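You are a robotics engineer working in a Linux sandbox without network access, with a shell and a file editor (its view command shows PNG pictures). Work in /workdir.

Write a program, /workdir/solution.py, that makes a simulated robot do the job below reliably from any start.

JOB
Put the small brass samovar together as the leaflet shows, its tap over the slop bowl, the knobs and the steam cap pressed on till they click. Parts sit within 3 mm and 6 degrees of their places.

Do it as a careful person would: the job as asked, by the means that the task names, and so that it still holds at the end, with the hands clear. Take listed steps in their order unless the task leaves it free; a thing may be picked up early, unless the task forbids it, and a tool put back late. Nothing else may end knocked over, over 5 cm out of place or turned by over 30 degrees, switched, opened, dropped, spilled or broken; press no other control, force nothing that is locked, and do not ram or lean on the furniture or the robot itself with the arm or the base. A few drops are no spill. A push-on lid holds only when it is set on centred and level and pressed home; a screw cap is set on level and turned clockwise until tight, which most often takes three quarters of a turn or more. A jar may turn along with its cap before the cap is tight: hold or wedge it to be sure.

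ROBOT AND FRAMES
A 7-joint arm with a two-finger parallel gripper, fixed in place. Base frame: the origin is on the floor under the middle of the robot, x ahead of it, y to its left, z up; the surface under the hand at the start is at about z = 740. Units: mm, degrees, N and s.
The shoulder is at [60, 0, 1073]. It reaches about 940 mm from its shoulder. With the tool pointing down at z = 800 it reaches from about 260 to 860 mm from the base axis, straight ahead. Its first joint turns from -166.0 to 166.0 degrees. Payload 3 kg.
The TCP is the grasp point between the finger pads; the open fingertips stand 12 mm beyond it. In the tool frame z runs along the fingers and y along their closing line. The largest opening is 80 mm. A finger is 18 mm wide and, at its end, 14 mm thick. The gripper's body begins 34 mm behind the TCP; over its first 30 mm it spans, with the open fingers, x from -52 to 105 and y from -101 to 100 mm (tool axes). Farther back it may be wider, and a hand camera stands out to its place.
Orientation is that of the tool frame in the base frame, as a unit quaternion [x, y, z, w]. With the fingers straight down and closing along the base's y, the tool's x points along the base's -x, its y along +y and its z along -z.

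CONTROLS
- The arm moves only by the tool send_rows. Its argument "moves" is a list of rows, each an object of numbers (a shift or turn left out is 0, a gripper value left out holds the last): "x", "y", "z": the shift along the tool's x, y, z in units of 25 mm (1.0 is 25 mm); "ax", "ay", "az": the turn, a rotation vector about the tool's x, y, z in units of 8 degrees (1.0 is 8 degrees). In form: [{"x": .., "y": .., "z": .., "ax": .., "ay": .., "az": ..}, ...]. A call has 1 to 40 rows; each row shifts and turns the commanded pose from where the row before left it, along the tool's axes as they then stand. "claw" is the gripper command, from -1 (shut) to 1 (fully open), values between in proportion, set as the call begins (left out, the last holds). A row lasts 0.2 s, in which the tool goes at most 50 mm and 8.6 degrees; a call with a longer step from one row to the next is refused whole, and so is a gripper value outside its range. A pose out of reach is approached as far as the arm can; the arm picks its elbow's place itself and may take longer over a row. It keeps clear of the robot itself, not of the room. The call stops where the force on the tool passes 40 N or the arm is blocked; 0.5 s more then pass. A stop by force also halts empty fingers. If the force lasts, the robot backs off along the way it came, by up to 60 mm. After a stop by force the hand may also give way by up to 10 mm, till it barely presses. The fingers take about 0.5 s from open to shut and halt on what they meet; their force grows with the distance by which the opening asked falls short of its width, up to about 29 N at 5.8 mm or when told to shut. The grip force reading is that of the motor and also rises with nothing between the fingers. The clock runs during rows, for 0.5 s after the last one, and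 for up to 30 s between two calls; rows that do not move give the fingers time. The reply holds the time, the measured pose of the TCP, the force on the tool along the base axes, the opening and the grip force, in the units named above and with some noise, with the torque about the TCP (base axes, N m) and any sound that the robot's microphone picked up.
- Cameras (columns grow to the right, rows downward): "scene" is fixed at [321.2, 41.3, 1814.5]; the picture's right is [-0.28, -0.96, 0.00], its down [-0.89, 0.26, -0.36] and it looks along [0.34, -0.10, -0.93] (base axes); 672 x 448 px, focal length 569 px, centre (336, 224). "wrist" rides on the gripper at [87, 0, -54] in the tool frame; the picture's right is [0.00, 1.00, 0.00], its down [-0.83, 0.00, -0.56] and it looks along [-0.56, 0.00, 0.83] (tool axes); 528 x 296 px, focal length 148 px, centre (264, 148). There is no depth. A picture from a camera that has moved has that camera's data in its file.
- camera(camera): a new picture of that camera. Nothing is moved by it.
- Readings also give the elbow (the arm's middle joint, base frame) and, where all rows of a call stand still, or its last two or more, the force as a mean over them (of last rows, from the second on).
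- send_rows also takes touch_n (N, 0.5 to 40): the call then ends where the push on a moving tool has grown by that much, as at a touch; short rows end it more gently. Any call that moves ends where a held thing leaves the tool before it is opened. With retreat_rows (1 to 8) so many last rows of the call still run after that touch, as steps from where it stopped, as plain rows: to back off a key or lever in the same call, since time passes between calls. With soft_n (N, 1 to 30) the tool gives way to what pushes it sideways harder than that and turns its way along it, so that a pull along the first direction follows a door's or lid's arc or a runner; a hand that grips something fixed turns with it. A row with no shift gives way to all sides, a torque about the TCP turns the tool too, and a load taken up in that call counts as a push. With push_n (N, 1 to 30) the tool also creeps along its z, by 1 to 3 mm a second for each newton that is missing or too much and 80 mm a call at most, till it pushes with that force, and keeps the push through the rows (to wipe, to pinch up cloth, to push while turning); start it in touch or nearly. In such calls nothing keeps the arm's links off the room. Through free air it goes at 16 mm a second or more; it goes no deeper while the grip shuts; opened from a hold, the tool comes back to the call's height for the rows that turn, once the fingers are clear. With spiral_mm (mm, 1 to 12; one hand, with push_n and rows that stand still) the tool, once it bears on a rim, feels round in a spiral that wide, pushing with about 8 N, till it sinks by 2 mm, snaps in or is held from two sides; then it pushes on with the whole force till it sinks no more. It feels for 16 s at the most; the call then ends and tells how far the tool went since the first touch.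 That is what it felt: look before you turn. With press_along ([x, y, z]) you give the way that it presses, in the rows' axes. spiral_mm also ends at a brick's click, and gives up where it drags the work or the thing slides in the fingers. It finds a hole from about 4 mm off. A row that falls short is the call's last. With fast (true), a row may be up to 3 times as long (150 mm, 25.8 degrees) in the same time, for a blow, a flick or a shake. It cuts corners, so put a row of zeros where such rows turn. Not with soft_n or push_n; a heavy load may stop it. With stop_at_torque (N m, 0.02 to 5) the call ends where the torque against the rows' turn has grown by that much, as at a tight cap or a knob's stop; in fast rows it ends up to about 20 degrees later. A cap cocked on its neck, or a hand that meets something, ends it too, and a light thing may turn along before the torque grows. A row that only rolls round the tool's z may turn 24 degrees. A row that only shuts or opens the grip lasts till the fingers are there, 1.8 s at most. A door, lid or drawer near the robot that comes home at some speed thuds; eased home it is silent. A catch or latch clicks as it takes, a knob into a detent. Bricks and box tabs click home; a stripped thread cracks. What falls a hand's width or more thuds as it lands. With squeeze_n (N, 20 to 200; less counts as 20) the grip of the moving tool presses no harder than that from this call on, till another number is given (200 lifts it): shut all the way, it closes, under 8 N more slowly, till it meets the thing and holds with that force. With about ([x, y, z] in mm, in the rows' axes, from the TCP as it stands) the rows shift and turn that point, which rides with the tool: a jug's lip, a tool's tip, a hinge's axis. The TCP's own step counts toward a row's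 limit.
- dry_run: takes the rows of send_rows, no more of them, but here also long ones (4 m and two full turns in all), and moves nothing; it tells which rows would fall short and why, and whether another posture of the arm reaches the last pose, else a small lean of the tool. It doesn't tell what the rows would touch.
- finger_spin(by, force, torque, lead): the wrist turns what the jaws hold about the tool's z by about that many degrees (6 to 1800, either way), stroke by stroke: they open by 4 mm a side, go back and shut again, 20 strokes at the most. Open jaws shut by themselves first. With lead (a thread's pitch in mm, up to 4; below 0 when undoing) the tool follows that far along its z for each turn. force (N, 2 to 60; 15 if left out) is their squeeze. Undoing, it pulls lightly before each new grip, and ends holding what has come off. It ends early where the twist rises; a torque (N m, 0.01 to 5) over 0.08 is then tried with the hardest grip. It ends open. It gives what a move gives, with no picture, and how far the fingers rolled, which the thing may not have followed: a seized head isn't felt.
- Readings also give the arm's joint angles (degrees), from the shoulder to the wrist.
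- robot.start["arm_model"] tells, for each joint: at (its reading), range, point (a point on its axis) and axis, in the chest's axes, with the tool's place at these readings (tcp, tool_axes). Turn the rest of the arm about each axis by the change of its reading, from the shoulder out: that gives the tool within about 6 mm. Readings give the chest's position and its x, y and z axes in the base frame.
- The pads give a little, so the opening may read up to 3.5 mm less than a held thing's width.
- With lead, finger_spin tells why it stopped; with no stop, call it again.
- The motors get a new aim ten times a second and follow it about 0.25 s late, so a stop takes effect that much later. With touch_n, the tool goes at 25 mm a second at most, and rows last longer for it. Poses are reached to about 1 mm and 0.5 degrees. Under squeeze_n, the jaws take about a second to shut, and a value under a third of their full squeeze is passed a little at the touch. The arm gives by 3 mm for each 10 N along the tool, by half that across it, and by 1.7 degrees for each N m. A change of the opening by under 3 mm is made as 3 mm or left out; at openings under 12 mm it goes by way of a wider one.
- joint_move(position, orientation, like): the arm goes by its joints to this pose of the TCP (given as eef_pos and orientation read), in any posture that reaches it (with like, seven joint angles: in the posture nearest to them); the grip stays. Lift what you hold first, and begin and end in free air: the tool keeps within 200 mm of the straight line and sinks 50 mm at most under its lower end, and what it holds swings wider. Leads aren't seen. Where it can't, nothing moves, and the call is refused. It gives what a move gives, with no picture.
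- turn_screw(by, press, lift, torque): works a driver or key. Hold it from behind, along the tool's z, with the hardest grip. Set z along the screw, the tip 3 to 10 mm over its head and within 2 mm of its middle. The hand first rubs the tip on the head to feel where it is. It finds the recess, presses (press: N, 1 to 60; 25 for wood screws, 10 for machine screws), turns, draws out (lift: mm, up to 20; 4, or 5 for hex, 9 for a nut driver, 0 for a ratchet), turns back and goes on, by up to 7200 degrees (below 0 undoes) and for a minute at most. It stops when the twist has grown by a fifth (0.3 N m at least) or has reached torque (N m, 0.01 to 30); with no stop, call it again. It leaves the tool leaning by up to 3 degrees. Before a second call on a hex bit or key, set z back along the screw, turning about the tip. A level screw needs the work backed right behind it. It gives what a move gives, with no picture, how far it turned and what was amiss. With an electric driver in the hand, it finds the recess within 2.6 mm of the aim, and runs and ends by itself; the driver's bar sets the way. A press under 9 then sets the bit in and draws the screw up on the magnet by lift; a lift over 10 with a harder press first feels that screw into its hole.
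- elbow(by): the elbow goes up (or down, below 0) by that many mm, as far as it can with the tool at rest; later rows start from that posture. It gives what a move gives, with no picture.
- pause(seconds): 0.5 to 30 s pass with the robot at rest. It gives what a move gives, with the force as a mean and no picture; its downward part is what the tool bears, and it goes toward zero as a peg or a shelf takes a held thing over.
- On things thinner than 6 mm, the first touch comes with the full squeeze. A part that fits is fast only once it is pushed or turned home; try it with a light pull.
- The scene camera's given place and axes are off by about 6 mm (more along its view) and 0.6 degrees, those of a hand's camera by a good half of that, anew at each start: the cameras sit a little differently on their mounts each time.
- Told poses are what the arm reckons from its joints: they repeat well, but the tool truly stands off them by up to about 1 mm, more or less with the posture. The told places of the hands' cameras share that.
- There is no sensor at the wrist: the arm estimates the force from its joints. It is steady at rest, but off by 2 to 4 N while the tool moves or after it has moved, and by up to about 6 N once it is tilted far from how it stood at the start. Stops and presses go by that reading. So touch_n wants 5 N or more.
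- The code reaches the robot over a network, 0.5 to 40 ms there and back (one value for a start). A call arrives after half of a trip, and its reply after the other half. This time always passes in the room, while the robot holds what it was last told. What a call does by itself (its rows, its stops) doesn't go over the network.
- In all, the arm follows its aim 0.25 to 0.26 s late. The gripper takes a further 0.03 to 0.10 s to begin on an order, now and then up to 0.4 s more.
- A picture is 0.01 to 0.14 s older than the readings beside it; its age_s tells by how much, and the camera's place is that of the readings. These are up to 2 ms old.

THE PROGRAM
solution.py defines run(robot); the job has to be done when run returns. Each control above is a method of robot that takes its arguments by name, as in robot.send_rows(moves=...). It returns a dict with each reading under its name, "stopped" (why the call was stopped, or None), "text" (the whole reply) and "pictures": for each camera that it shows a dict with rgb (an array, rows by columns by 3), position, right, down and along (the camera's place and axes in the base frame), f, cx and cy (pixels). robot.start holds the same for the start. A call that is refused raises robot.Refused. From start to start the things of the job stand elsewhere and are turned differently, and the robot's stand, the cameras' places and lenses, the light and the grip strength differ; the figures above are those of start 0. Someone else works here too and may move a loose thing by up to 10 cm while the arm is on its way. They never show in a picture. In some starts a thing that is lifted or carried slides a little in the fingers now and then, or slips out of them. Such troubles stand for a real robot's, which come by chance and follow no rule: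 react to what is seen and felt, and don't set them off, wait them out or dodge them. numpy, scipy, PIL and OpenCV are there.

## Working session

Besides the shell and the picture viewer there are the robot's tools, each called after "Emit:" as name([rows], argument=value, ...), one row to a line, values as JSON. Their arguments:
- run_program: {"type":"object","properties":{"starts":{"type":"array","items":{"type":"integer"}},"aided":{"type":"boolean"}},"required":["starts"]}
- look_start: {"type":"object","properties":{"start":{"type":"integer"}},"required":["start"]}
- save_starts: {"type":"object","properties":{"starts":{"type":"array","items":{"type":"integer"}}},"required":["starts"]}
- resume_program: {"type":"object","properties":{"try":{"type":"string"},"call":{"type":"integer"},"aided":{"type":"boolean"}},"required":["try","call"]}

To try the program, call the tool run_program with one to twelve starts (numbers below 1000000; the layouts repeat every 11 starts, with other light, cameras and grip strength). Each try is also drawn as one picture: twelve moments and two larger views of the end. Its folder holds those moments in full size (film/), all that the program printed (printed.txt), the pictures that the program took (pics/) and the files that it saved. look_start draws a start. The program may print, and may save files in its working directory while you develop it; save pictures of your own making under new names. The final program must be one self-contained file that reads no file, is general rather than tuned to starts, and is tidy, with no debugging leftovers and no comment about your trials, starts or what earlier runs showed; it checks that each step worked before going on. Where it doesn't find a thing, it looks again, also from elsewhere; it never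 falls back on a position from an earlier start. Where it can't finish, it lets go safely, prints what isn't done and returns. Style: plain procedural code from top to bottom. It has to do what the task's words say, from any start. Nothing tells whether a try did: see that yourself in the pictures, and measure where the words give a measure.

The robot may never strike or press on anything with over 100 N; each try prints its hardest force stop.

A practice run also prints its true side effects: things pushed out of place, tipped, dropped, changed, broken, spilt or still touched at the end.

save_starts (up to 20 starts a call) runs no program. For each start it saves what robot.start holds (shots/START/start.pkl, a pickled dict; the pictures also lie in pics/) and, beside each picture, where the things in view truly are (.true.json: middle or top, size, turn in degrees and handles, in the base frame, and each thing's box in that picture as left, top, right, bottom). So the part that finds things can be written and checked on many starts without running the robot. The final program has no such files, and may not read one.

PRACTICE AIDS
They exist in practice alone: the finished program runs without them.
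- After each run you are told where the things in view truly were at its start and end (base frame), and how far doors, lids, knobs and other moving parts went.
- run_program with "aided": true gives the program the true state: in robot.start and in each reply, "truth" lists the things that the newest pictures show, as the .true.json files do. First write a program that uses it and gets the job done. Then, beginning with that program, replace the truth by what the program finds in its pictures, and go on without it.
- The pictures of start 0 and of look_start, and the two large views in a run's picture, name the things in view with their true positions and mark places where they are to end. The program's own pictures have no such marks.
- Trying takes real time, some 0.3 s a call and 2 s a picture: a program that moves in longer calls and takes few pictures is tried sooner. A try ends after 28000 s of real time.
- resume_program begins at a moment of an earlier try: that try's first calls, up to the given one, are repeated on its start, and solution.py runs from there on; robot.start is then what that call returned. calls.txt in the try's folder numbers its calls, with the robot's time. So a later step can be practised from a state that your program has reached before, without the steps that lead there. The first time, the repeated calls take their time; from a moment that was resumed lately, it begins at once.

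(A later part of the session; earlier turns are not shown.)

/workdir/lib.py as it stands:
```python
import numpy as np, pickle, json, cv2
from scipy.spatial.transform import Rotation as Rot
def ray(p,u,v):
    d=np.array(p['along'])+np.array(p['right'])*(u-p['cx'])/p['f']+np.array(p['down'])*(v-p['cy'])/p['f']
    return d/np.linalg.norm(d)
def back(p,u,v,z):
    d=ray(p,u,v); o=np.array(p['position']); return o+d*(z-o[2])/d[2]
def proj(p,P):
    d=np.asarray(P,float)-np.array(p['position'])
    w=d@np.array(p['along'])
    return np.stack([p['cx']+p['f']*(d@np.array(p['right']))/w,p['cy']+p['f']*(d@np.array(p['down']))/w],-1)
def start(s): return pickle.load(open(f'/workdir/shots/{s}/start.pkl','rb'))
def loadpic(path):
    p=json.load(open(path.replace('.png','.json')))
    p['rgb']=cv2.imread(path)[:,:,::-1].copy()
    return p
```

View /workdir/pics/leaf9.png

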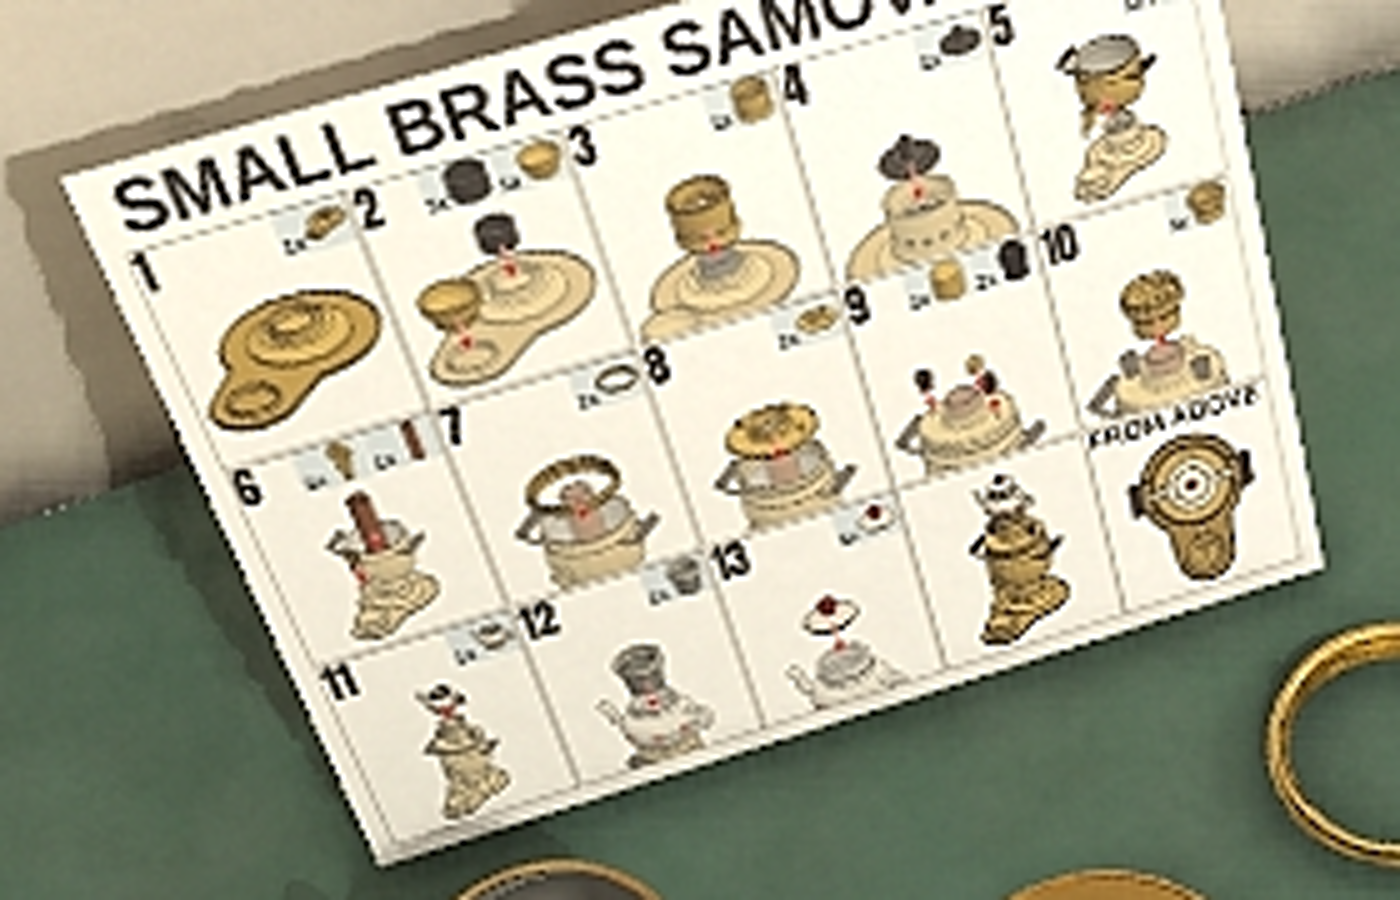

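```bash
cd /workdir; cat > base0.py <<'E'
import numpy as np, cv2, pickle, time
from scipy.spatial.transform import Rotation as Rot
DOWN = Rot.from_quat([0,1,0,0])
S = {}
def ori(yaw=0, pitch=0):
    # pitch>0: fingers lean forward (away from camera)
    return Rot.from_euler('z', yaw, degrees=True)*Rot.from_euler('y', -pitch, degrees=True)*DOWN
def note(r):
    S['r']=r; S['p']=np.array(r['eef_pos'],float); S['R']=Rot.from_quat(r['orientation']); return r
def rows_to(p0,R0,p1,R1,step=45,turn=8):
    rv=(R0.inv()*R1).as_rotvec(degrees=True)
    n=int(max(1,np.ceil(np.linalg.norm(p1-p0)/step),np.ceil(np.linalg.norm(rv)/turn)))
    out=[];R=R0
    for i in range(n):
        d=R.inv().apply((p1-p0)/n)/25; a=rv/n/8
        out.append(dict(x=d[0],y=d[1],z=d[2],ax=a[0],ay=a[1],az=a[2]))
        R=R*Rot.from_rotvec(rv/n,degrees=True)
    return [{k:float(v) for k,v in r.items()} for r in out]
def go(robot,p,R=None,step=45,**kw):
    R=S['R'] if R is None else R
    rows=rows_to(S['p'],S['R'],np.array(p,float),R,step)
    for i in range(0,len(rows),40):
        r=note(robot.send_rows(moves=rows[i:i+40],**kw))
    print('go',np.round(p,1),'->',r['eef_pos'],'ang',round((R.inv()*S['R']).magnitude()*57.3,2),r['stopped'],'F',r['force'],'w',r['grip_width'],'t',r['time'],list(r.get('pictures',{})))
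    return r
CAM=np.array([87,0,-54.]); LOOK=np.array([-0.5628,0,0.8267])
def view(robot,target,dist,R):
    p=np.array(target,float)-R.apply(LOOK)*dist-R.apply(CAM)
    go(robot,p,R)
    return robot.camera(camera='wrist')
E
cat base0.py > solution.py; cat >> solution.py <<'E'
def run(robot):
    note(robot.start)
    r=go(robot,[500,0,1050],ori())
    print(r['text'])
    for y in (-110,20,150):
        for t in ([1060,y,915],[1020,y,840]):
            r=view(robot,t,165,ori(0,22))
    print(r['text']); print(r.keys())
    go(robot,[600,0,1000],ori())
    T={}
    for t in robot.start['truth']['things'] if isinstance(robot.start['truth'],dict) else robot.start['truth']:
        T[t['name']]=t
    print(T)
    for n,t in T.items():
        c=np.array(t['centre']); top=t['foot_top_z'][1]
        yaw=np.degrees(np.arctan2(c[1],c[0]))
        print(n)
        go(robot,[S['p'][0],S['p'][1],max(S['p'][2],930)],ori(yaw))
        go(robot,[c[0]-10,c[1],930],ori(yaw))
        go(robot,[c[0]-10,c[1],max(top+25,800)],ori(yaw))
        r=robot.camera(camera='wrist')
        print([ (x['name'],x['centre'],x['size']) for x in (r['truth']['things'] if isinstance(r['truth'],dict) else r['truth']) if x['name'] not in T])
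    go(robot,[S['p'][0],S['p'][1],1000])
E
```

```text
(no output)
```

Emit:
run_program(starts=[0], aided=true)

```text
start 0: the program ran to its end; ended at 76 s after 75 calls; force stops 0; side effects: none; picture: runs/003_start0/film.png
truly, at the start (base frame, mm): samovar stand middle [755.0, 3.0, 753.0], turned -100.0 degrees; slop bowl middle [536.0, 48.0, 753.0], turned -57.0 degrees; ash cup middle [545.0, 226.0, 751.0], turned -72.0 degrees; draught collar middle [677.0, 235.0, 762.0], turned -79.0 degrees; fire grate middle [575.0, 393.0, 751.0], turned -100.0 degrees; samovar body middle [835.0, 233.0, 788.0], turned -100.0 degrees; fire tube middle [698.0, 310.0, 808.0], turned -92.0 degrees; tap key middle [549.0, -101.0, 772.0], turned -86.0 degrees; rim ring middle [857.0, -187.0, 748.0], turned -91.0 degrees; brass lid middle [838.0, -335.0, 753.0], turned -65.0 degrees; samovar crown middle [737.0, -151.0, 760.0], turned -89.0 degrees; flowered teapot middle [688.0, -262.0, 768.0], turned -85.0 degrees; leaf sieve middle [717.0, -369.0, 760.0], turned -85.0 degrees; china lid middle [557.0, -360.0, 754.0], turned -92.0 degrees; lid knob middle [648.0, -146.0, 751.0], turned -59.0 degrees; lid knob middle [470.0, -189.0, 751.0], turned -96.0 degrees
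truly, at the end (base frame, mm): samovar stand middle [755.0, 3.0, 753.0], turned -100.0 degrees; slop bowl middle [536.0, 48.0, 753.0], turned -57.0 degrees; ash cup middle [545.0, 226.0, 751.0], turned -72.0 degrees; draught collar middle [677.0, 235.0, 762.0], turned -79.0 degrees; fire grate middle [575.0, 393.0, 751.0], turned -100.0 degrees; samovar body middle [835.0, 233.0, 788.0], turned -100.0 degrees; fire tube middle [698.0, 310.0, 808.0], turned -92.0 degrees; tap key middle [549.0, -101.0, 772.0], turned -86.0 degrees; rim ring middle [857.0, -187.0, 748.0], turned -91.0 degrees; brass lid middle [838.0, -335.0, 753.0], turned -65.0 degrees; samovar crown middle [737.0, -151.0, 760.0], turned -89.0 degrees; flowered teapot middle [688.0, -262.0, 768.0], turned -85.0 degrees; leaf sieve middle [717.0, -369.0, 760.0], turned -85.0 degrees; china lid middle [557.0, -360.0, 754.0], turned -92.0 degrees; lid knob middle [648.0, -146.0, 751.0], turned -59.0 degrees; lid knob middle [470.0, -189.0, 751.0], turned -96.0 degrees
 w 79.9 t 42.2 []
go [ 539. -101.  930.] -> [540.3, -101.1, 928.8] ang 0.53 None F [2.6, 1.5, 1.2] w 79.9 t 45.5 []
go [ 539. -101.  823.] -> [539.3, -101.8, 822.8] ang 0.23 None F [1.0, 0.9, 0.1] w 79.9 t 47.3 []
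[]
rim ring
go [ 539.3 -101.8  930. ] -> [538.4, -101.4, 929.7] ang 0.5 None F [1.7, 1.0, 0.3] w 79.9 t 48.4 []
go [ 847. -187.  930.] -> [842.4, -185.1, 930.8] ang 0.27 None F [0.7, 0.4, 0.4] w 79.9 t 50.8 []
go [ 847. -187.  800.] -> [844.3, -186.5, 821.9] ang 0.15 None F [0.5, 0.4, 0.8] w 79.9 t 51.9 []
[]
brass lid
go [ 844.3 -186.5  930. ] -> [842.7, -186.3, 930.2] ang 0.48 None F [0.5, 0.7, 0.2] w 79.9 t 53.2 []
go [ 828. -335.  930.] -> [842.5, -189.4, 929.5] ang 0.48 None F [1.0, 0.9, 0.9] w 79.9 t 53.9 []
go [ 828. -335.  800.] -> [838.0, -210.9, 910.0] ang 0.41 None F [1.0, 0.7, 1.5] w 79.9 t 54.9 []
[]
samovar crown
go [ 838.  -210.9  930. ] -> [837.6, -210.5, 929.5] ang 0.37 None F [1.8, 0.2, 1.7] w 79.9 t 56.0 []
go [ 727. -151.  930.] -> [727.7, -151.2, 930.8] ang 0.17 None F [2.4, 0.7, 0.4] w 79.9 t 57.5 []
go [ 727. -151.  805.] -> [727.6, -151.1, 805.6] ang 0.37 None F [1.8, 1.0, 0.2] w 79.9 t 58.6 []
[]
flowered teapot
go [ 727.6 -151.1  930. ] -> [726.2, -150.5, 929.5] ang 0.51 None F [3.6, 1.8, -0.1] w 79.9 t 59.7 []
go [ 678. -262.  930.] -> [678.5, -261.7, 931.0] ang 0.26 None F [1.8, 0.5, 1.2] w 79.9 t 60.8 []
go [ 678. -262.  821.] -> [677.6, -263.7, 820.9] ang 0.26 None F [0.6, -0.5, 0.5] w 79.9 t 61.9 []
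[]
leaf sieve
go [ 677.6 -263.7  930. ] -> [677.3, -263.0, 930.0] ang 0.23 None F [2.4, 0.4, 0.5] w 79.9 t 63.0 []
go [ 707. -369.  930.] -> [707.4, -369.4, 930.0] ang 0.27 None F [1.4, 0.6, -0.5] w 79.9 t 64.1 []
go [ 707. -369.  805.] -> [706.5, -368.8, 804.8] ang 0.49 None F [1.5, 0.0, 1.2] w 79.9 t 65.4 []
[]
china lid
go [ 706.5 -368.8  930. ] -> [706.7, -368.6, 928.7] ang 0.28 None F [0.3, 1.1, 1.6] w 79.9 t 67.3 []
go [ 547. -360.  930.] -> [547.0, -360.0, 930.0] ang 0.25 None F [2.2, 0.9, 0.7] w 79.9 t 68.8 []
go [ 547. -360.  800.] -> [547.2, -359.7, 801.1] ang 0.19 None F [1.8, 0.4, 0.3] w 79.9 t 70.7 []
[]
lid knob
go [ 547.2 -359.7  930. ] -> [547.3, -360.1, 930.2] ang 0.38 None F [0.9, 0.6, -0.4] w 79.9 t 71.8 []
go [ 460. -189.  930.] -> [460.8, -189.0, 929.5] ang 0.27 None F [2.4, 1.4, 2.0] w 79.9 t 73.5 []
go [ 460. -189.  800.] -> [459.1, -189.0, 801.0] ang 0.43 None F [1.7, 0.4, 2.5] w 79.9 t 74.6 []
[]
go [ 459.1 -189.  1000. ] -> [459.0, -189.1, 999.1] ang 0.16 None F [1.6, 0.6, 0.1] w 79.9 t 76.1 []
```

```bash
cd /workdir; head -c 5000 runs/003_start0/printed.txt; ls runs/003_start0 runs/003_start0/*/; head -20 runs/003_start0/calls.txt
```

```text
go [ 500    0 1050] -> [500.1, -0.7, 1049.7] ang 0.0 None F [0.8, -0.2, 1.9] w 79.9 t 2.7 []
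time: 2.7
eef_pos: [500.1, -0.7, 1049.7]
orientation: [0.0, 1.0, 0.0, 0.0]
force: [0.8, -0.2, 1.9]
wrist_torque: [-0.03, 0.15, -0.18]
grip_width: 79.9
finger_force: 0.1
joint angles: [-7.9, -17.2, 7.5, 140.5, 2.7, 56.6, -2.2]
elbow: [46.1, 13.0, 1399.0]
joints allow a turn about the tool's z of: [160.0, -250.0]
chest position: [0.1, 0.0, 1073.1]
chest axes: [[1.0, 0.0, 0.0], [0.0, 1.0, 0.0], [0.0, 0.0, 1.0]]
go [1023.7 -110.   989.2] -> [913.6, -86.0, 1002.2] ang 4.52 None F [1.5, -0.9, 2.5] w 79.9 t 6.4 []
go [ 983.7 -110.   914.2] -> [914.5, -86.5, 1000.6] ang 4.4 None F [1.7, -0.8, 1.8] w 79.9 t 7.1 []
go [1023.7   20.   989.2] -> [914.5, -84.7, 999.3] ang 4.4 None F [1.6, -0.9, 2.0] w 79.9 t 8.1 []
go [983.7  20.  914.2] -> [917.5, -78.4, 994.2] ang 4.06 None F [1.2, -0.9, 2.0] w 79.9 t 8.8 []
go [1023.7  150.   989.2] -> [917.7, -74.4, 993.6] ang 4.06 None F [1.4, -2.2, 1.8] w 79.9 t 9.5 []
go [983.7 150.  914.2] -> [921.7, -55.4, 986.6] ang 3.47 None F [1.7, -0.5, 1.5] w 79.9 t 10.2 []
taken
dict_keys(['stopped', 'text', 'taken', 'truth', 'pictures'])
go [ 600    0 1000] -> [598.9, -1.0, 1000.8] ang 0.28 None F [2.5, 0.3, 0.5] w 79.9 t 12.8 []
{'samovar stand': {'name': 'samovar stand', 'centre': [755.0, 3.0, 753.0], 'size': [140.0, 213.0, 26.0], 'yaw': -100.0, 'tilt': 0, 'foot_top_z': [740.0, 766.0]}, 'slop bowl': {'name': 'slop bowl', 'centre': [536.0, 48.0, 753.0], 'size': [58.0, 56.0, 27.0], 'yaw': -57.0, 'tilt': 0, 'foot_top_z': [740.0, 767.0]}, 'ash cup': {'name': 'ash cup', 'centre': [545.0, 226.0, 751.0], 'size': [36.0, 36.0, 22.0], 'yaw': -72.0, 'tilt': 0, 'foot_top_z': [740.0, 762.0]}, 'draught collar': {'name': 'draught collar', 'centre': [677.0, 235.0, 762.0], 'size': [59.0, 59.0, 44.0], 'yaw': -79.0, 'tilt': 0, 'foot_top_z': [740.0, 784.0]}, 'fire grate':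 {'name': 'fire grate', 'centre': [575.0, 393.0, 751.0], 'size': [49.0, 49.0, 23.0], 'yaw': -100.0, 'tilt': 0, 'foot_top_z': [740.0, 763.0]}, 'samovar body': {'name': 'samovar body', 'centre': [835.0, 233.0, 788.0], 'size': [169.0, 166.0, 96.0], 'yaw': -100.0, 'tilt': 0, 'foot_top_z': [740.0, 836.0]}, 'fire tube': {'name': 'fire tube', 'centre': [698.0, 310.0, 808.0], 'size': [38.0, 38.0, 137.0], 'yaw': -92.0, 'tilt': 0, 'foot_top_z': [740.0, 877.0]}, 'tap key': {'name': 'tap key', 'centre': [549.0, -101.0, 772.0], 'size': [28.0, 18.0, 52.0], 'yaw': -86.0, 'tilt': 0, 'foot_top_z': [746.0, 798.0]}, 'rim ring': {'name': 'rim ring', 'centre': [857.0, -187.0, 748.0], 'size': [111.0, 111.0, 17.0], 'yaw': -91.0, 'tilt': 0, 'foot_top_z': [740.0, 757.0]}, 'brass lid': {'name': 'brass lid', 'centre': [838.0, -335.0, 753.0], 'size': [110.0, 110.0, 26.0], 'yaw': -65.0, 'tilt': 0, 'foot_top_z': [740.0, 766.0]}, 'samovar crown': {'name': 'samovar crown', 'centre': [737.0, -151.0, 760.0], 'size': [60.0, 60.0, 40.0], 'yaw': -89.0, 'tilt': 0, 'foot_top_z': [740.0, 780.0]}, 'flowered teapot': {'name': 'flowered teapot', 'centre': [688.0, -262.0, 768.0], 'size': [122.0, 72.0, 56.0], 'yaw': -85.0, 'tilt': 0, 'foot_top_z': [740.0, 796.0]}, 'leaf sieve': {'name': 'leaf sieve', 'centre': [717.0, -369.0, 760.0], 'size': [46.0, 46.0, 40.0], 'yaw': -85.0, 'tilt': 0, 'foot_top_z': [740.0, 780.0]}, 'china lid': {'name': 'china lid', 'centre': [557.0, -360.0, 754.0], 'size': [46.0, 46.0, 28.0], 'yaw': -92.0, 'tilt': 0, 'foot_top_z': [740.0, 768.0]}, 'lid knob': {'name': 'lid knob', 'centre': [470.0, -189.0, 751.0], 'size': [19.0, 19.0, 22.0], 'yaw': -96.0, 'tilt': 0, 'foot_top_z': [740.0, 762.0]}}
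samovar stand
go [ 5.9890e+02 -1.0000e+00  1.0008e+03] -> [599.9, -1.0, 1001.0] ang 0.28 None F [1.6, 0.0, 0.2] w 79.9 t 13.5 []
go [745.   3. 930.] -> [744.4, 4.0, 930.0] ang 0.38 None F [0.9, 0.0, 0.6] w 79.9 t 14.8 []
go [745.   3. 800.] -> [745.7, 2.3, 800.1] ang 0.35 None F [1.5, 1.0, 0.4] w 79.9 t 16.1 []
[]
slop bowl
go [745.7   2.3 930. ] -> [745.0, 2.3, 929.3] ang 0.42 None F [1.1, -0.6, 0.5] w 79.9 t 17.2 []
go [526.  48. 930.] -> [525.4, 47.5, 929.8] ang 0.12 None F [2.6, 0.3, -0.1] w 79.9 t 18.8 []
go [526.  48. 800.] -> [526.7, 47.1, 799.9] ang 0.12 None F [0.6, 1.1, 2.3] w 79.9 t 19.9 []
[]
ash cup
go [526.7  47.1 930. ] -> [526.8, 47.2, 929.5] ang 0.5 None F [2.1, 0.7, -0.9] w 79.9 t 21.1 []
go [535. 226. 930.] -> [535.0, 225.4, 930.2] ang 0.44 None F [2.0, 1.0, 0.0] w 79.9 t 23.1 []
go [535. 226. 800.] -> [535.3, 226.8, 799.6] ang 0.42 None F [0.3, 0.0, 0.7] w 79.9 t 25.0 []
[]
draught collar
go [535.3 226.8 930. ] -> [534.5, 225.9, 929.9] ang 0.46 None F [2.7, 0.5, -0.2] w 79.9 t 26.1 []
go [667. 235. 930.] -> [667.2, 235.0, 929.8] ang 0.41 None F [1.4, 0.9, 0.8] w 79.9 t 27.2 []
go [667. 235. 809.] -> [667.8, 235.1, 809.5] ang 0.12 None F [1.1, 1.5, 0.4] w 79.9 t 28.3 []
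[]
fire grate
go [667.8 235.1 930. ] -> [666.2, 235.2, 929.1] ang 0.32 None F [1.4, -0.8, 0.6] w 79.9 t 29.4 []
go [565. 393. 930.] -> [565.8, 393.8, 930.8] ang 0.2 None F [2.1, -0.4, 0.1] w 79.9 runs/003_start0:
calls.txt
film
film.png
pics
printed.txt
solution.py

runs/003_start0/film/:
00_0s.png
01_6s.png
02_19s.png
03_25s.png
04_31s.png
05_36s.png
06_47s.png
07_53s.png
08_59s.png
09_64s.png
10_76s.png
11_76s.png

runs/003_start0/pics/:
000_scene.json
000_scene.png
000_wrist.json
000_wrist.png
004_wrist.json
004_wrist.png
006_wrist.json
006_wrist.png
008_wrist.json
008_wrist.png
010_wrist.json
010_wrist.png
012_wrist.json
012_wrist.png
014_wrist.json
014_wrist.png
020_wrist.json
020_wrist.png
025_wrist.json
025_wrist.png
030_wrist.json
030_wrist.png
034_wrist.json
034_wrist.png
039_wrist.json
039_wrist.png
044_wrist.json
044_wrist.png
048_wrist.json
048_wrist.png
054_wrist.json
054_wrist.png
058_wrist.json
058_wrist.png
063_wrist.json
063_wrist.png
068_wrist.json
068_wrist.png
072_wrist.json
072_wrist.png
077_wrist.json
077_wrist.png
082_wrist.json
082_wrist.png
086_wrist.json
086_wrist.png
1 2.7 s send_rows
2 6.4 s send_rows
3 6.4 s camera
4 7.1 s send_rows
5 7.1 s camera
6 8.1 s send_rows
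7 8.1 s camera
8 8.8 s send_rows
9 8.8 s camera
10 9.5 s send_rows
11 9.5 s camera
12 10.2 s send_rows
13 10.2 s camera
14 12.8 s send_rows
15 13.5 s send_rows
16 14.8 s send_rows
17 16.1 s send_rows
18 16.1 s camera
19 17.2 s send_rows
20 18.8 s send_rows
```

View /workdir/runs/003_start0/film.png

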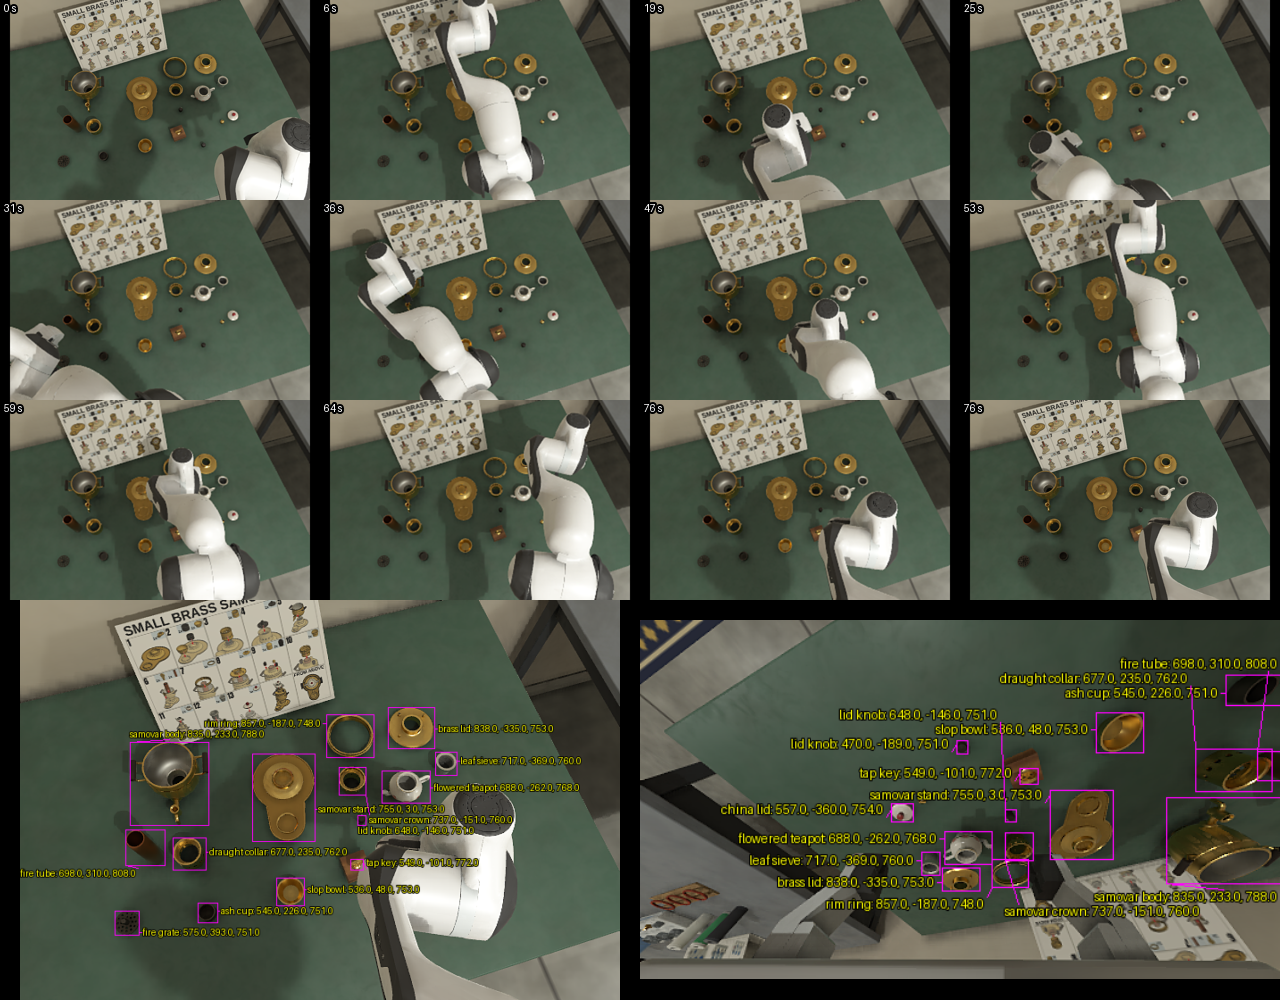

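```bash
cd /workdir; cat > mont.py <<'E'
import sys,cv2,numpy as np,glob
# usage: mont.py out scale cols crop(x0,y0,x1,y1) files...
out,sc,cols,crop=sys.argv[1],float(sys.argv[2]),int(sys.argv[3]),[int(x) for x in sys.argv[4].split(',')]
ims=[]
for f in sys.argv[5:]:
    im=cv2.imread(f)[crop[1]:crop[3],crop[0]:crop[2]]
    if 'wrist' in f: im=im[::-1,::-1]
    im=cv2.resize(im,None,fx=sc,fy=sc,interpolation=cv2.INTER_CUBIC)
    cv2.putText(im,f.split('/')[-1][:-4],(3,14),0,.5,(0,255,255),1); ims.append(im)
while len(ims)%cols: ims.append(ims[0]*0)
cv2.imwrite(out,np.vstack([np.hstack(ims[i:i+cols]) for i in range(0,len(ims),cols)]))
E
P=runs/003_start0/pics; python3 mont.py pics/a.png 3 1 0,0,528,296 $P/014_wrist.png; python3 mont.py pics/b.png 2 4 164,30,364,230 $(ls $P/*wrist.png | tail -15 | head -12);  python3 mont.py pics/c.png 2 3 164,30,364,230 $(ls $P/*wrist.png | tail -3)
```

```text
(no output)
```

View /workdir/pics/a.png

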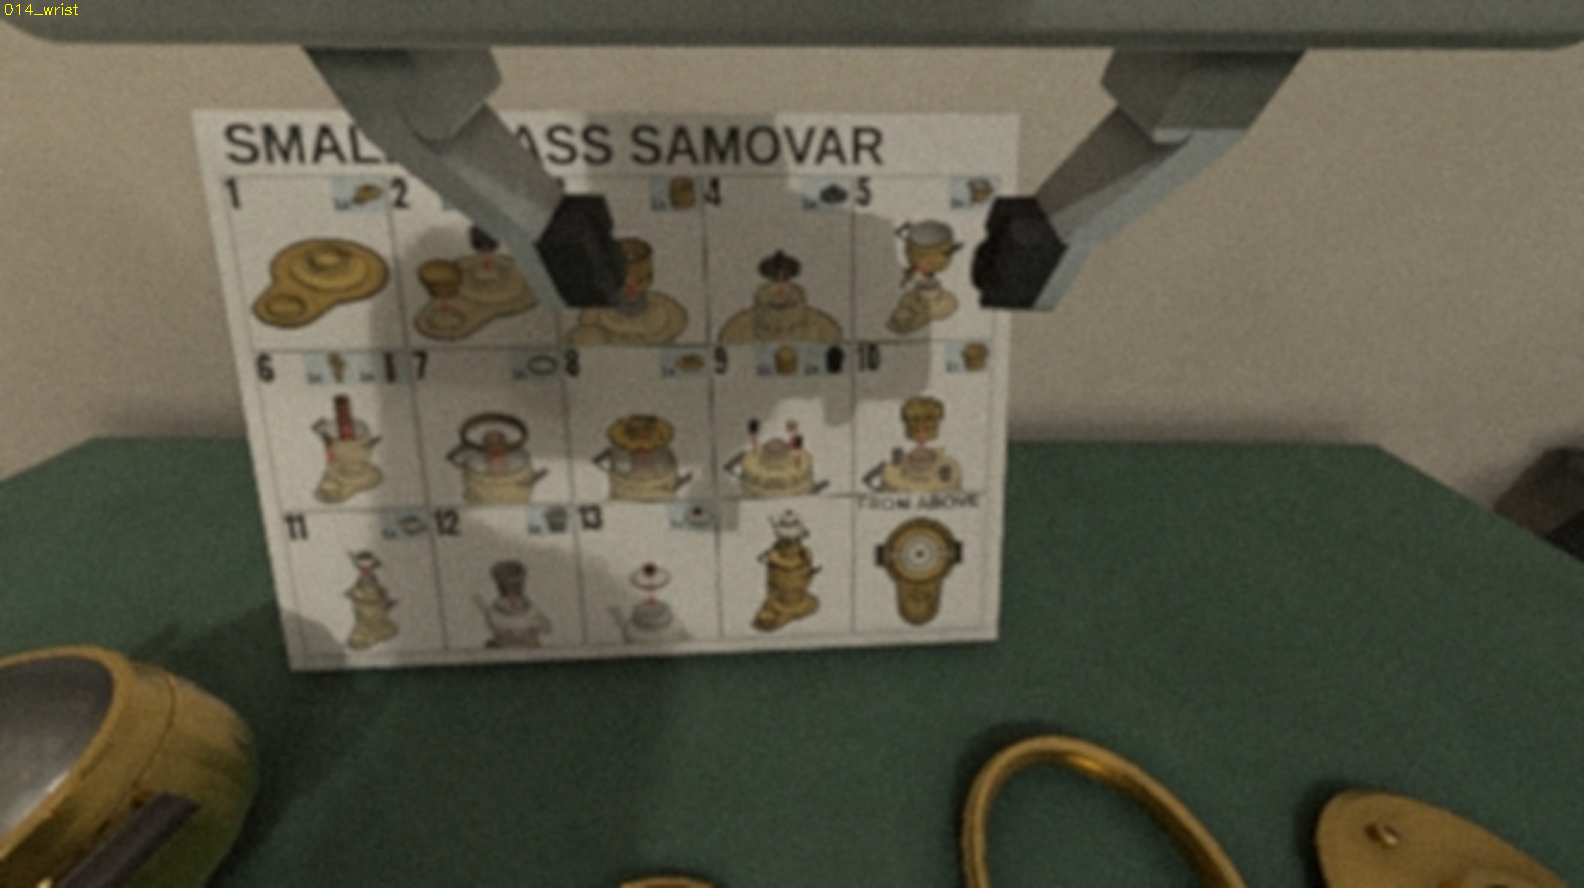

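View /workdir/pics/b.png

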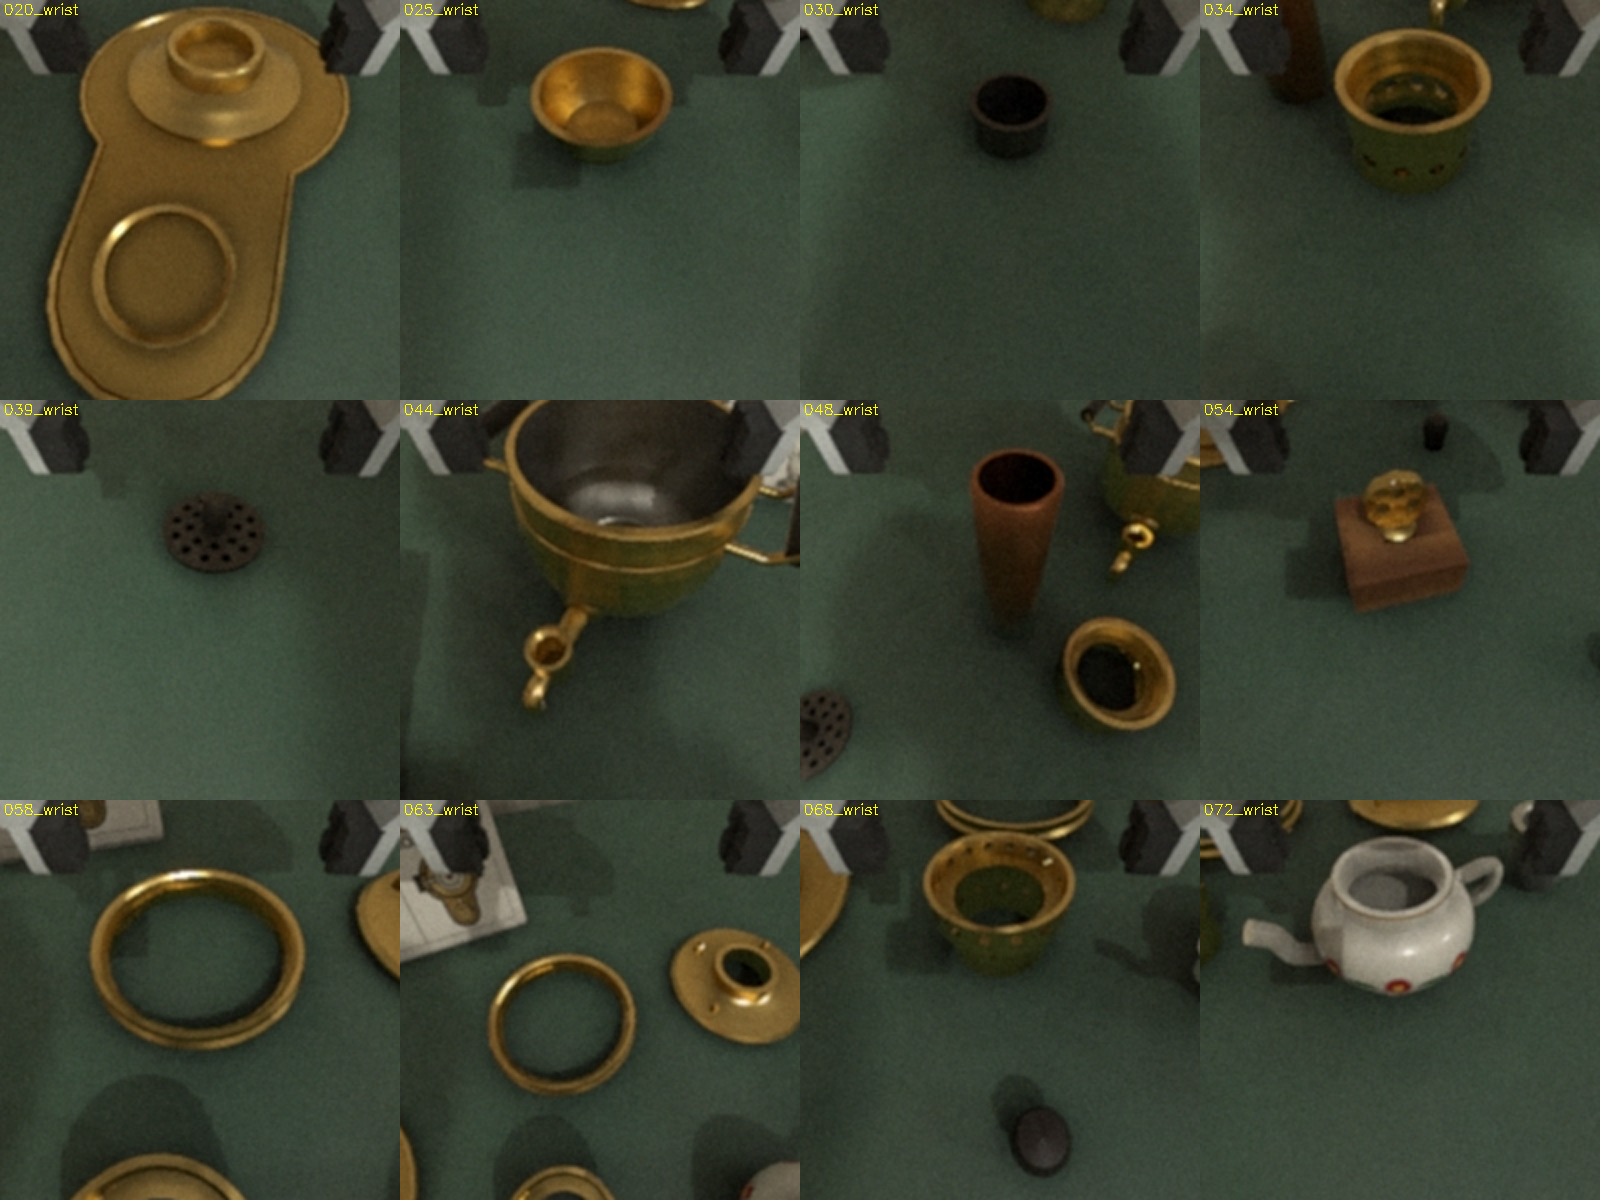

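```bash
cd /workdir; python3 -c "
from lib import *
p=start(0)['pictures']['scene']
print(back(p,475,272,748), back(p,433,324,751), back(p,382,245,751))
"
cat base0.py > solution.py; cat >> solution.py <<'E'
def pr(r): print('   ',r['time'],r['eef_pos'],np.round((DOWN.inv()*Rot.from_quat(r['orientation'])).as_rotvec(degrees=True),2),r['force'])
def run(robot):
    note(robot.start)
    for tgt in ([600,0,950],[790,10,900],[520,250,850]):
        r=go(robot,tgt,ori()); pr(r)
        print('pause'); pr(note(robot.pause(seconds=1)))
        print('zero rows')
        for i in range(2): pr(note(robot.send_rows(moves=[{'x':0}])))
        print('correct')
        for i in range(4): pr(go(robot,tgt,ori()))
        print('0.3 steps in x')
        for i in range(4): pr(note(robot.send_rows(moves=[{'x':0.3/25}])))
        print('0.5 steps in y')
        for i in range(3): pr(note(robot.send_rows(moves=[{'y':0.5/25}])))
        print('down 20 slow')
        for i in range(2): pr(note(robot.send_rows(moves=[{'z':2/25}]*10)))
        print('up 20 touch')
        for i in range(2): pr(note(robot.send_rows(moves=[{'z':-20/25}],touch_n=6)))
    go(robot,[700,0,950],ori(0,30))
    for y,z in ((-130,850),(-50,850),(-130,930),(40,930),(150,930),(150,860)):
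        go(robot,[900,y,z+10],ori(0,38))
        go(robot,[945 if abs(y)<100 else 935,y,z+10],ori(0,38))
        robot.camera(camera='wrist')
    go(robot,[700,0,1000],ori(0,0))
E
```

```text
[ 542.79420953 -306.4331468   748.        ] [ 469.88305369 -192.56442419  751.        ] [ 646.02037036 -149.54883989  751.        ]
```

Emit:
run_program(starts=[8])

```text
start 8: the program ran to its end; ended at 82 s after 77 calls; force stops 0; side effects: none; picture: runs/004_start8/film.png
truly, at the start (base frame, mm): samovar stand middle [719.0, 13.0, 753.0], turned -89.0 degrees; slop bowl middle [539.0, 113.0, 753.0], turned -84.0 degrees; ash cup middle [526.0, 233.0, 751.0], turned -70.0 degrees; draught collar middle [606.0, 319.0, 762.0], turned -62.0 degrees; fire grate middle [707.0, 448.0, 751.0], turned -62.0 degrees; samovar body middle [771.0, 222.0, 788.0], turned -109.0 degrees; fire tube middle [696.0, 371.0, 808.0], turned -110.0 degrees; tap key middle [525.0, -20.0, 772.0], turned -94.0 degrees; rim ring middle [842.0, -151.0, 748.0], turned -63.0 degrees; brass lid middle [815.0, -335.0, 753.0], turned -56.0 degrees; samovar crown middle [676.0, -108.0, 760.0], turned -82.0 degrees; flowered teapot middle [664.0, -251.0, 768.0], turned -104.0 degrees; leaf sieve middle [658.0, -362.0, 760.0], turned -83.0 degrees; china lid middle [487.0, -298.0, 754.0], turned -96.0 degrees; lid knob middle [575.0, -165.0, 751.0], turned -59.0 degrees; lid knob middle [575.0, -275.0, 751.0], turned -112.0 degrees
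truly, at the end (base frame, mm): samovar stand middle [719.0, 13.0, 753.0], turned -89.0 degrees; slop bowl middle [539.0, 113.0, 753.0], turned -84.0 degrees; ash cup middle [514.0, 317.0, 751.0], turned -70.0 degrees; draught collar middle [606.0, 319.0, 762.0], turned -62.0 degrees; fire grate middle [707.0, 448.0, 751.0], turned -62.0 degrees; samovar body middle [771.0, 222.0, 788.0], turned -109.0 degrees; fire tube middle [696.0, 371.0, 808.0], turned -110.0 degrees; tap key middle [525.0, -20.0, 772.0], turned -94.0 degrees; rim ring middle [842.0, -151.0, 748.0], turned -63.0 degrees; brass lid middle [815.0, -335.0, 753.0], turned -56.0 degrees; samovar crown middle [676.0, -108.0, 760.0], turned -82.0 degrees; flowered teapot middle [664.0, -251.0, 768.0], turned -104.0 degrees; leaf sieve middle [658.0, -362.0, 760.0], turned -83.0 degrees; china lid middle [487.0, -298.0, 754.0], turned -96.0 degrees; lid knob middle [575.0, -165.0, 751.0], turned -59.0 degrees; lid knob middle [575.0, -275.0, 751.0], turned -112.0 degrees
 [ 0.    0.23 -0.34] [-0.1, 0.3, -0.5]
go [520 250 850] -> [519.7, 249.9, 850.7] ang 0.34 None F [-0.3, -0.3, -0.7] w 80.0 t 49.3 []
    49.3 [519.7, 249.9, 850.7] [ 0.11 -0.23  0.23] [-0.3, -0.3, -0.7]
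go [520 250 850] -> [520.6, 250.0, 850.0] ang 0.51 None F [-0.5, -0.3, 0.9] w 80.0 t 50.0 []
    50.0 [520.6, 250.0, 850.0] [-0.46  0.   -0.23] [-0.5, -0.3, 0.9]
0.3 steps in x
    50.7 [520.4, 249.8, 849.9] [-0.34  0.   -0.23] [-0.1, -0.3, 1.0]
    51.4 [519.2, 250.6, 850.0] [-0.34  0.   -0.23] [0.1, -0.5, 0.8]
    52.1 [519.3, 250.5, 850.0] [-0.34  0.   -0.23] [0.2, -0.5, 0.8]
    52.8 [519.3, 250.5, 850.0] [-0.34  0.   -0.23] [0.2, -0.4, 0.7]
0.5 steps in y
    53.5 [519.3, 250.5, 850.0] [-0.34  0.   -0.23] [0.2, -0.5, 0.8]
    54.2 [518.9, 250.9, 850.0] [-0.34  0.   -0.23] [0.2, -0.6, 0.2]
    54.9 [519.3, 251.7, 850.0] [-0.34  0.   -0.23] [-0.1, -0.4, 0.1]
down 20 slow
    57.4 [519.2, 251.5, 829.7] [-0.34  0.   -0.23] [-0.9, -0.2, 2.8]
    59.9 [519.6, 251.7, 810.3] [-0.34  0.   -0.23] [-0.6, -0.5, 2.5]
up 20 touch
    61.2 [519.1, 251.8, 829.8] [-0.34  0.   -0.23] [-0.1, -0.3, -1.1]
    62.5 [519.1, 251.1, 849.7] [-0.34  0.   -0.23] [-0.8, -0.3, -0.8]
go [700   0 950] -> [699.1, 1.3, 950.8] ang 0.44 None F [-1.0, -1.3, -1.3] w 80.0 t 65.5 []
go [ 900 -130  860] -> [900.0, -129.5, 859.0] ang 0.14 None F [-1.7, -1.3, -0.9] w 80.0 t 67.3 []
go [ 935 -130  860] -> [935.8, -130.4, 860.1] ang 0.26 None F [-0.8, -0.6, -0.6] w 80.0 t 68.8 []
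go [900 -50 860] -> [900.0, -49.9, 860.3] ang 0.26 None F [-1.2, -2.7, -0.7] w 80.0 t 69.9 []
go [945 -50 860] -> [944.5, -49.9, 859.9] ang 0.45 None F [-2.7, -1.5, -0.2] w 80.0 t 70.9 []
go [ 900 -130  940] -> [899.9, -130.5, 939.8] ang 0.37 None F [-1.6, -1.3, -1.5] w 80.0 t 72.4 []
go [ 935 -130  940] -> [935.7, -129.3, 941.0] ang 0.33 None F [-2.4, -1.4, -2.2] w 80.0 t 73.1 []
go [900  40 940] -> [900.2, 40.2, 939.7] ang 0.5 None F [-1.6, -1.2, -1.1] w 80.0 t 74.5 []
go [945  40 940] -> [944.5, 39.0, 939.6] ang 0.51 None F [-1.0, -0.7, -1.8] w 80.0 t 75.4 []
go [900 150 940] -> [899.5, 150.4, 940.1] ang 0.13 None F [-0.8, -0.8, -1.5] w 80.0 t 76.6 []
go [935 150 940] -> [935.8, 149.9, 940.1] ang 0.12 None F [-2.7, -1.8, -1.5] w 80.0 t 77.5 []
go [900 150 870] -> [899.8, 149.5, 870.4] ang 0.43 None F [-1.2, 0.2, -0.3] w 80.0 t 78.4 []
go [935 150 870] -> [934.9, 151.4, 869.6] ang 0.41 None F [-1.4, -1.6, -1.1] w 80.0 t 80.0 []
go [ 700    0 1000] -> [699.1, 1.5, 999.7] ang 0.4 None F [0.0, -0.4, 0.5] w 80.0 t 81.9 []
```

```bash
cd /workdir; grep -v '^go' runs/004_start8/printed.txt | head -50; P=runs/004_start8/pics; ls $P/*.png; python3 mont.py pics/a.png 4 1 60,40,460,260 $(ls $P/*wrist.png | sed -n 2p); python3 mont.py pics/b.png 4 1 60,40,460,260 $(ls $P/*wrist.png | sed -n 5p)
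```

```text
    3.3 [600.4, 0.6, 950.7] [ 0.    0.   -0.23] [0.1, -0.1, 0.4]
pause
    4.8 [600.3, 0.6, 950.5] [ 0.    0.   -0.23] [0.0, -0.1, 0.4]
zero rows
    6.2 [599.9, -0.3, 950.4] [ 0.    0.   -0.23] [-0.6, 0.0, 0.5]
    6.9 [599.9, -0.2, 950.5] [ 0.    0.   -0.23] [-0.6, -0.1, 0.5]
correct
    7.6 [599.9, -0.2, 949.3] [0.   0.   0.34] [-0.6, -0.2, 1.0]
    8.3 [600.0, -0.2, 950.5] [ 0.    0.   -0.23] [-1.1, -0.6, 0.8]
    9.1 [600.2, 0.8, 950.6] [0.   0.   0.34] [-1.3, -0.7, 1.0]
    9.8 [599.9, -0.4, 949.1] [ 0.    0.   -0.23] [-1.3, -0.1, 1.1]
0.3 steps in x
    10.4 [599.9, -0.3, 949.3] [ 0.    0.   -0.23] [-1.4, -0.1, 1.2]
    11.2 [599.9, -0.3, 949.3] [ 0.    0.   -0.23] [-1.4, -0.1, 1.1]
    11.8 [599.0, 0.1, 949.6] [ 0.    0.   -0.23] [-1.5, -0.6, 0.5]
    12.6 [599.0, 0.1, 949.4] [ 0.    0.   -0.23] [-1.5, -0.7, 0.5]
0.5 steps in y
    13.3 [599.0, 0.1, 949.5] [ 0.    0.   -0.23] [-1.5, -0.7, 0.5]
    14.0 [599.0, 0.1, 949.5] [ 0.    0.   -0.23] [-1.5, -0.7, 0.5]
    14.7 [599.2, 0.9, 949.5] [ 0.    0.   -0.23] [-1.8, -0.8, 0.1]
down 20 slow
    17.2 [598.8, 0.9, 929.3] [ 0.    0.   -0.23] [-0.7, 0.4, 1.9]
    19.7 [599.0, 1.3, 909.3] [ 0.    0.   -0.23] [-1.3, 0.3, 2.9]
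up 20 touch
    21.0 [598.7, 0.8, 929.8] [ 0.    0.   -0.23] [-0.9, -0.9, -0.9]
    22.3 [598.7, 0.5, 949.2] [ 0.    0.   -0.23] [-1.4, 0.2, 0.0]
    23.8 [790.3, 11.3, 900.5] [ 0.    0.23 -0.23] [-0.9, 0.2, 0.3]
pause
    25.3 [789.8, 10.8, 900.3] [ 0.    0.   -0.23] [-0.7, 0.4, 0.2]
zero rows
    26.0 [789.8, 10.8, 900.2] [ 0.    0.   -0.23] [-0.7, 0.4, 0.2]
    26.7 [789.8, 10.8, 900.3] [ 0.    0.   -0.23] [-0.8, 0.4, 0.2]
correct
    27.4 [790.6, 9.6, 900.3] [0.   0.   0.34] [-0.4, 1.2, 0.4]
    28.1 [789.5, 9.8, 900.4] [ 0.    0.   -0.23] [-0.1, 0.6, 1.5]
    28.8 [790.4, 9.4, 899.4] [0.   0.   0.23] [-1.1, 0.2, 1.6]
    29.5 [789.8, 11.0, 900.5] [ 0.    0.   -0.23] [0.0, -0.3, 1.0]
0.3 steps in x
    30.2 [789.8, 11.0, 900.3] [ 0.    0.   -0.23] [0.0, -0.3, 1.0]
    30.9 [789.8, 11.0, 900.3] [ 0.    0.   -0.23] [0.0, -0.3, 1.0]
    31.6 [789.3, 11.0, 900.1] [ 0.    0.   -0.23] [0.1, -0.1, 0.9]
    32.3 [789.3, 10.8, 900.0] [ 0.    0.   -0.23] [0.0, -0.1, 0.8]
0.5 steps in y
    33.0 [789.3, 10.8, 900.0] [ 0.    0.   -0.23] [0.0, -0.1, 0.8]
    33.7 [788.5, 12.1, 900.0] [ 0.    0.   -0.23] [-0.2, 0.0, 0.4]
    34.4 [788.5, 12.1, 900.0] [ 0.    0.   -0.23] [-0.1, 0.0, 0.3]
down 20 slow
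    36.9 [788.4, 12.5, 879.6] [ 0.    0.   -0.23] [0.5, -0.1, 1.8]
    39.4 [788.6, 12.4, 860.4] [ 0.    0.   -0.23] [-0.2, -0.7, 1.6]
up 20 touch
runs/004_start8/pics/000_scene.png
runs/004_start8/pics/000_wrist.png
runs/004_start8/pics/073_wrist.png
runs/004_start8/pics/076_wrist.png
runs/004_start8/pics/079_wrist.png
runs/004_start8/pics/083_wrist.png
runs/004_start8/pics/086_wrist.png
runs/004_start8/pics/090_wrist.png
```

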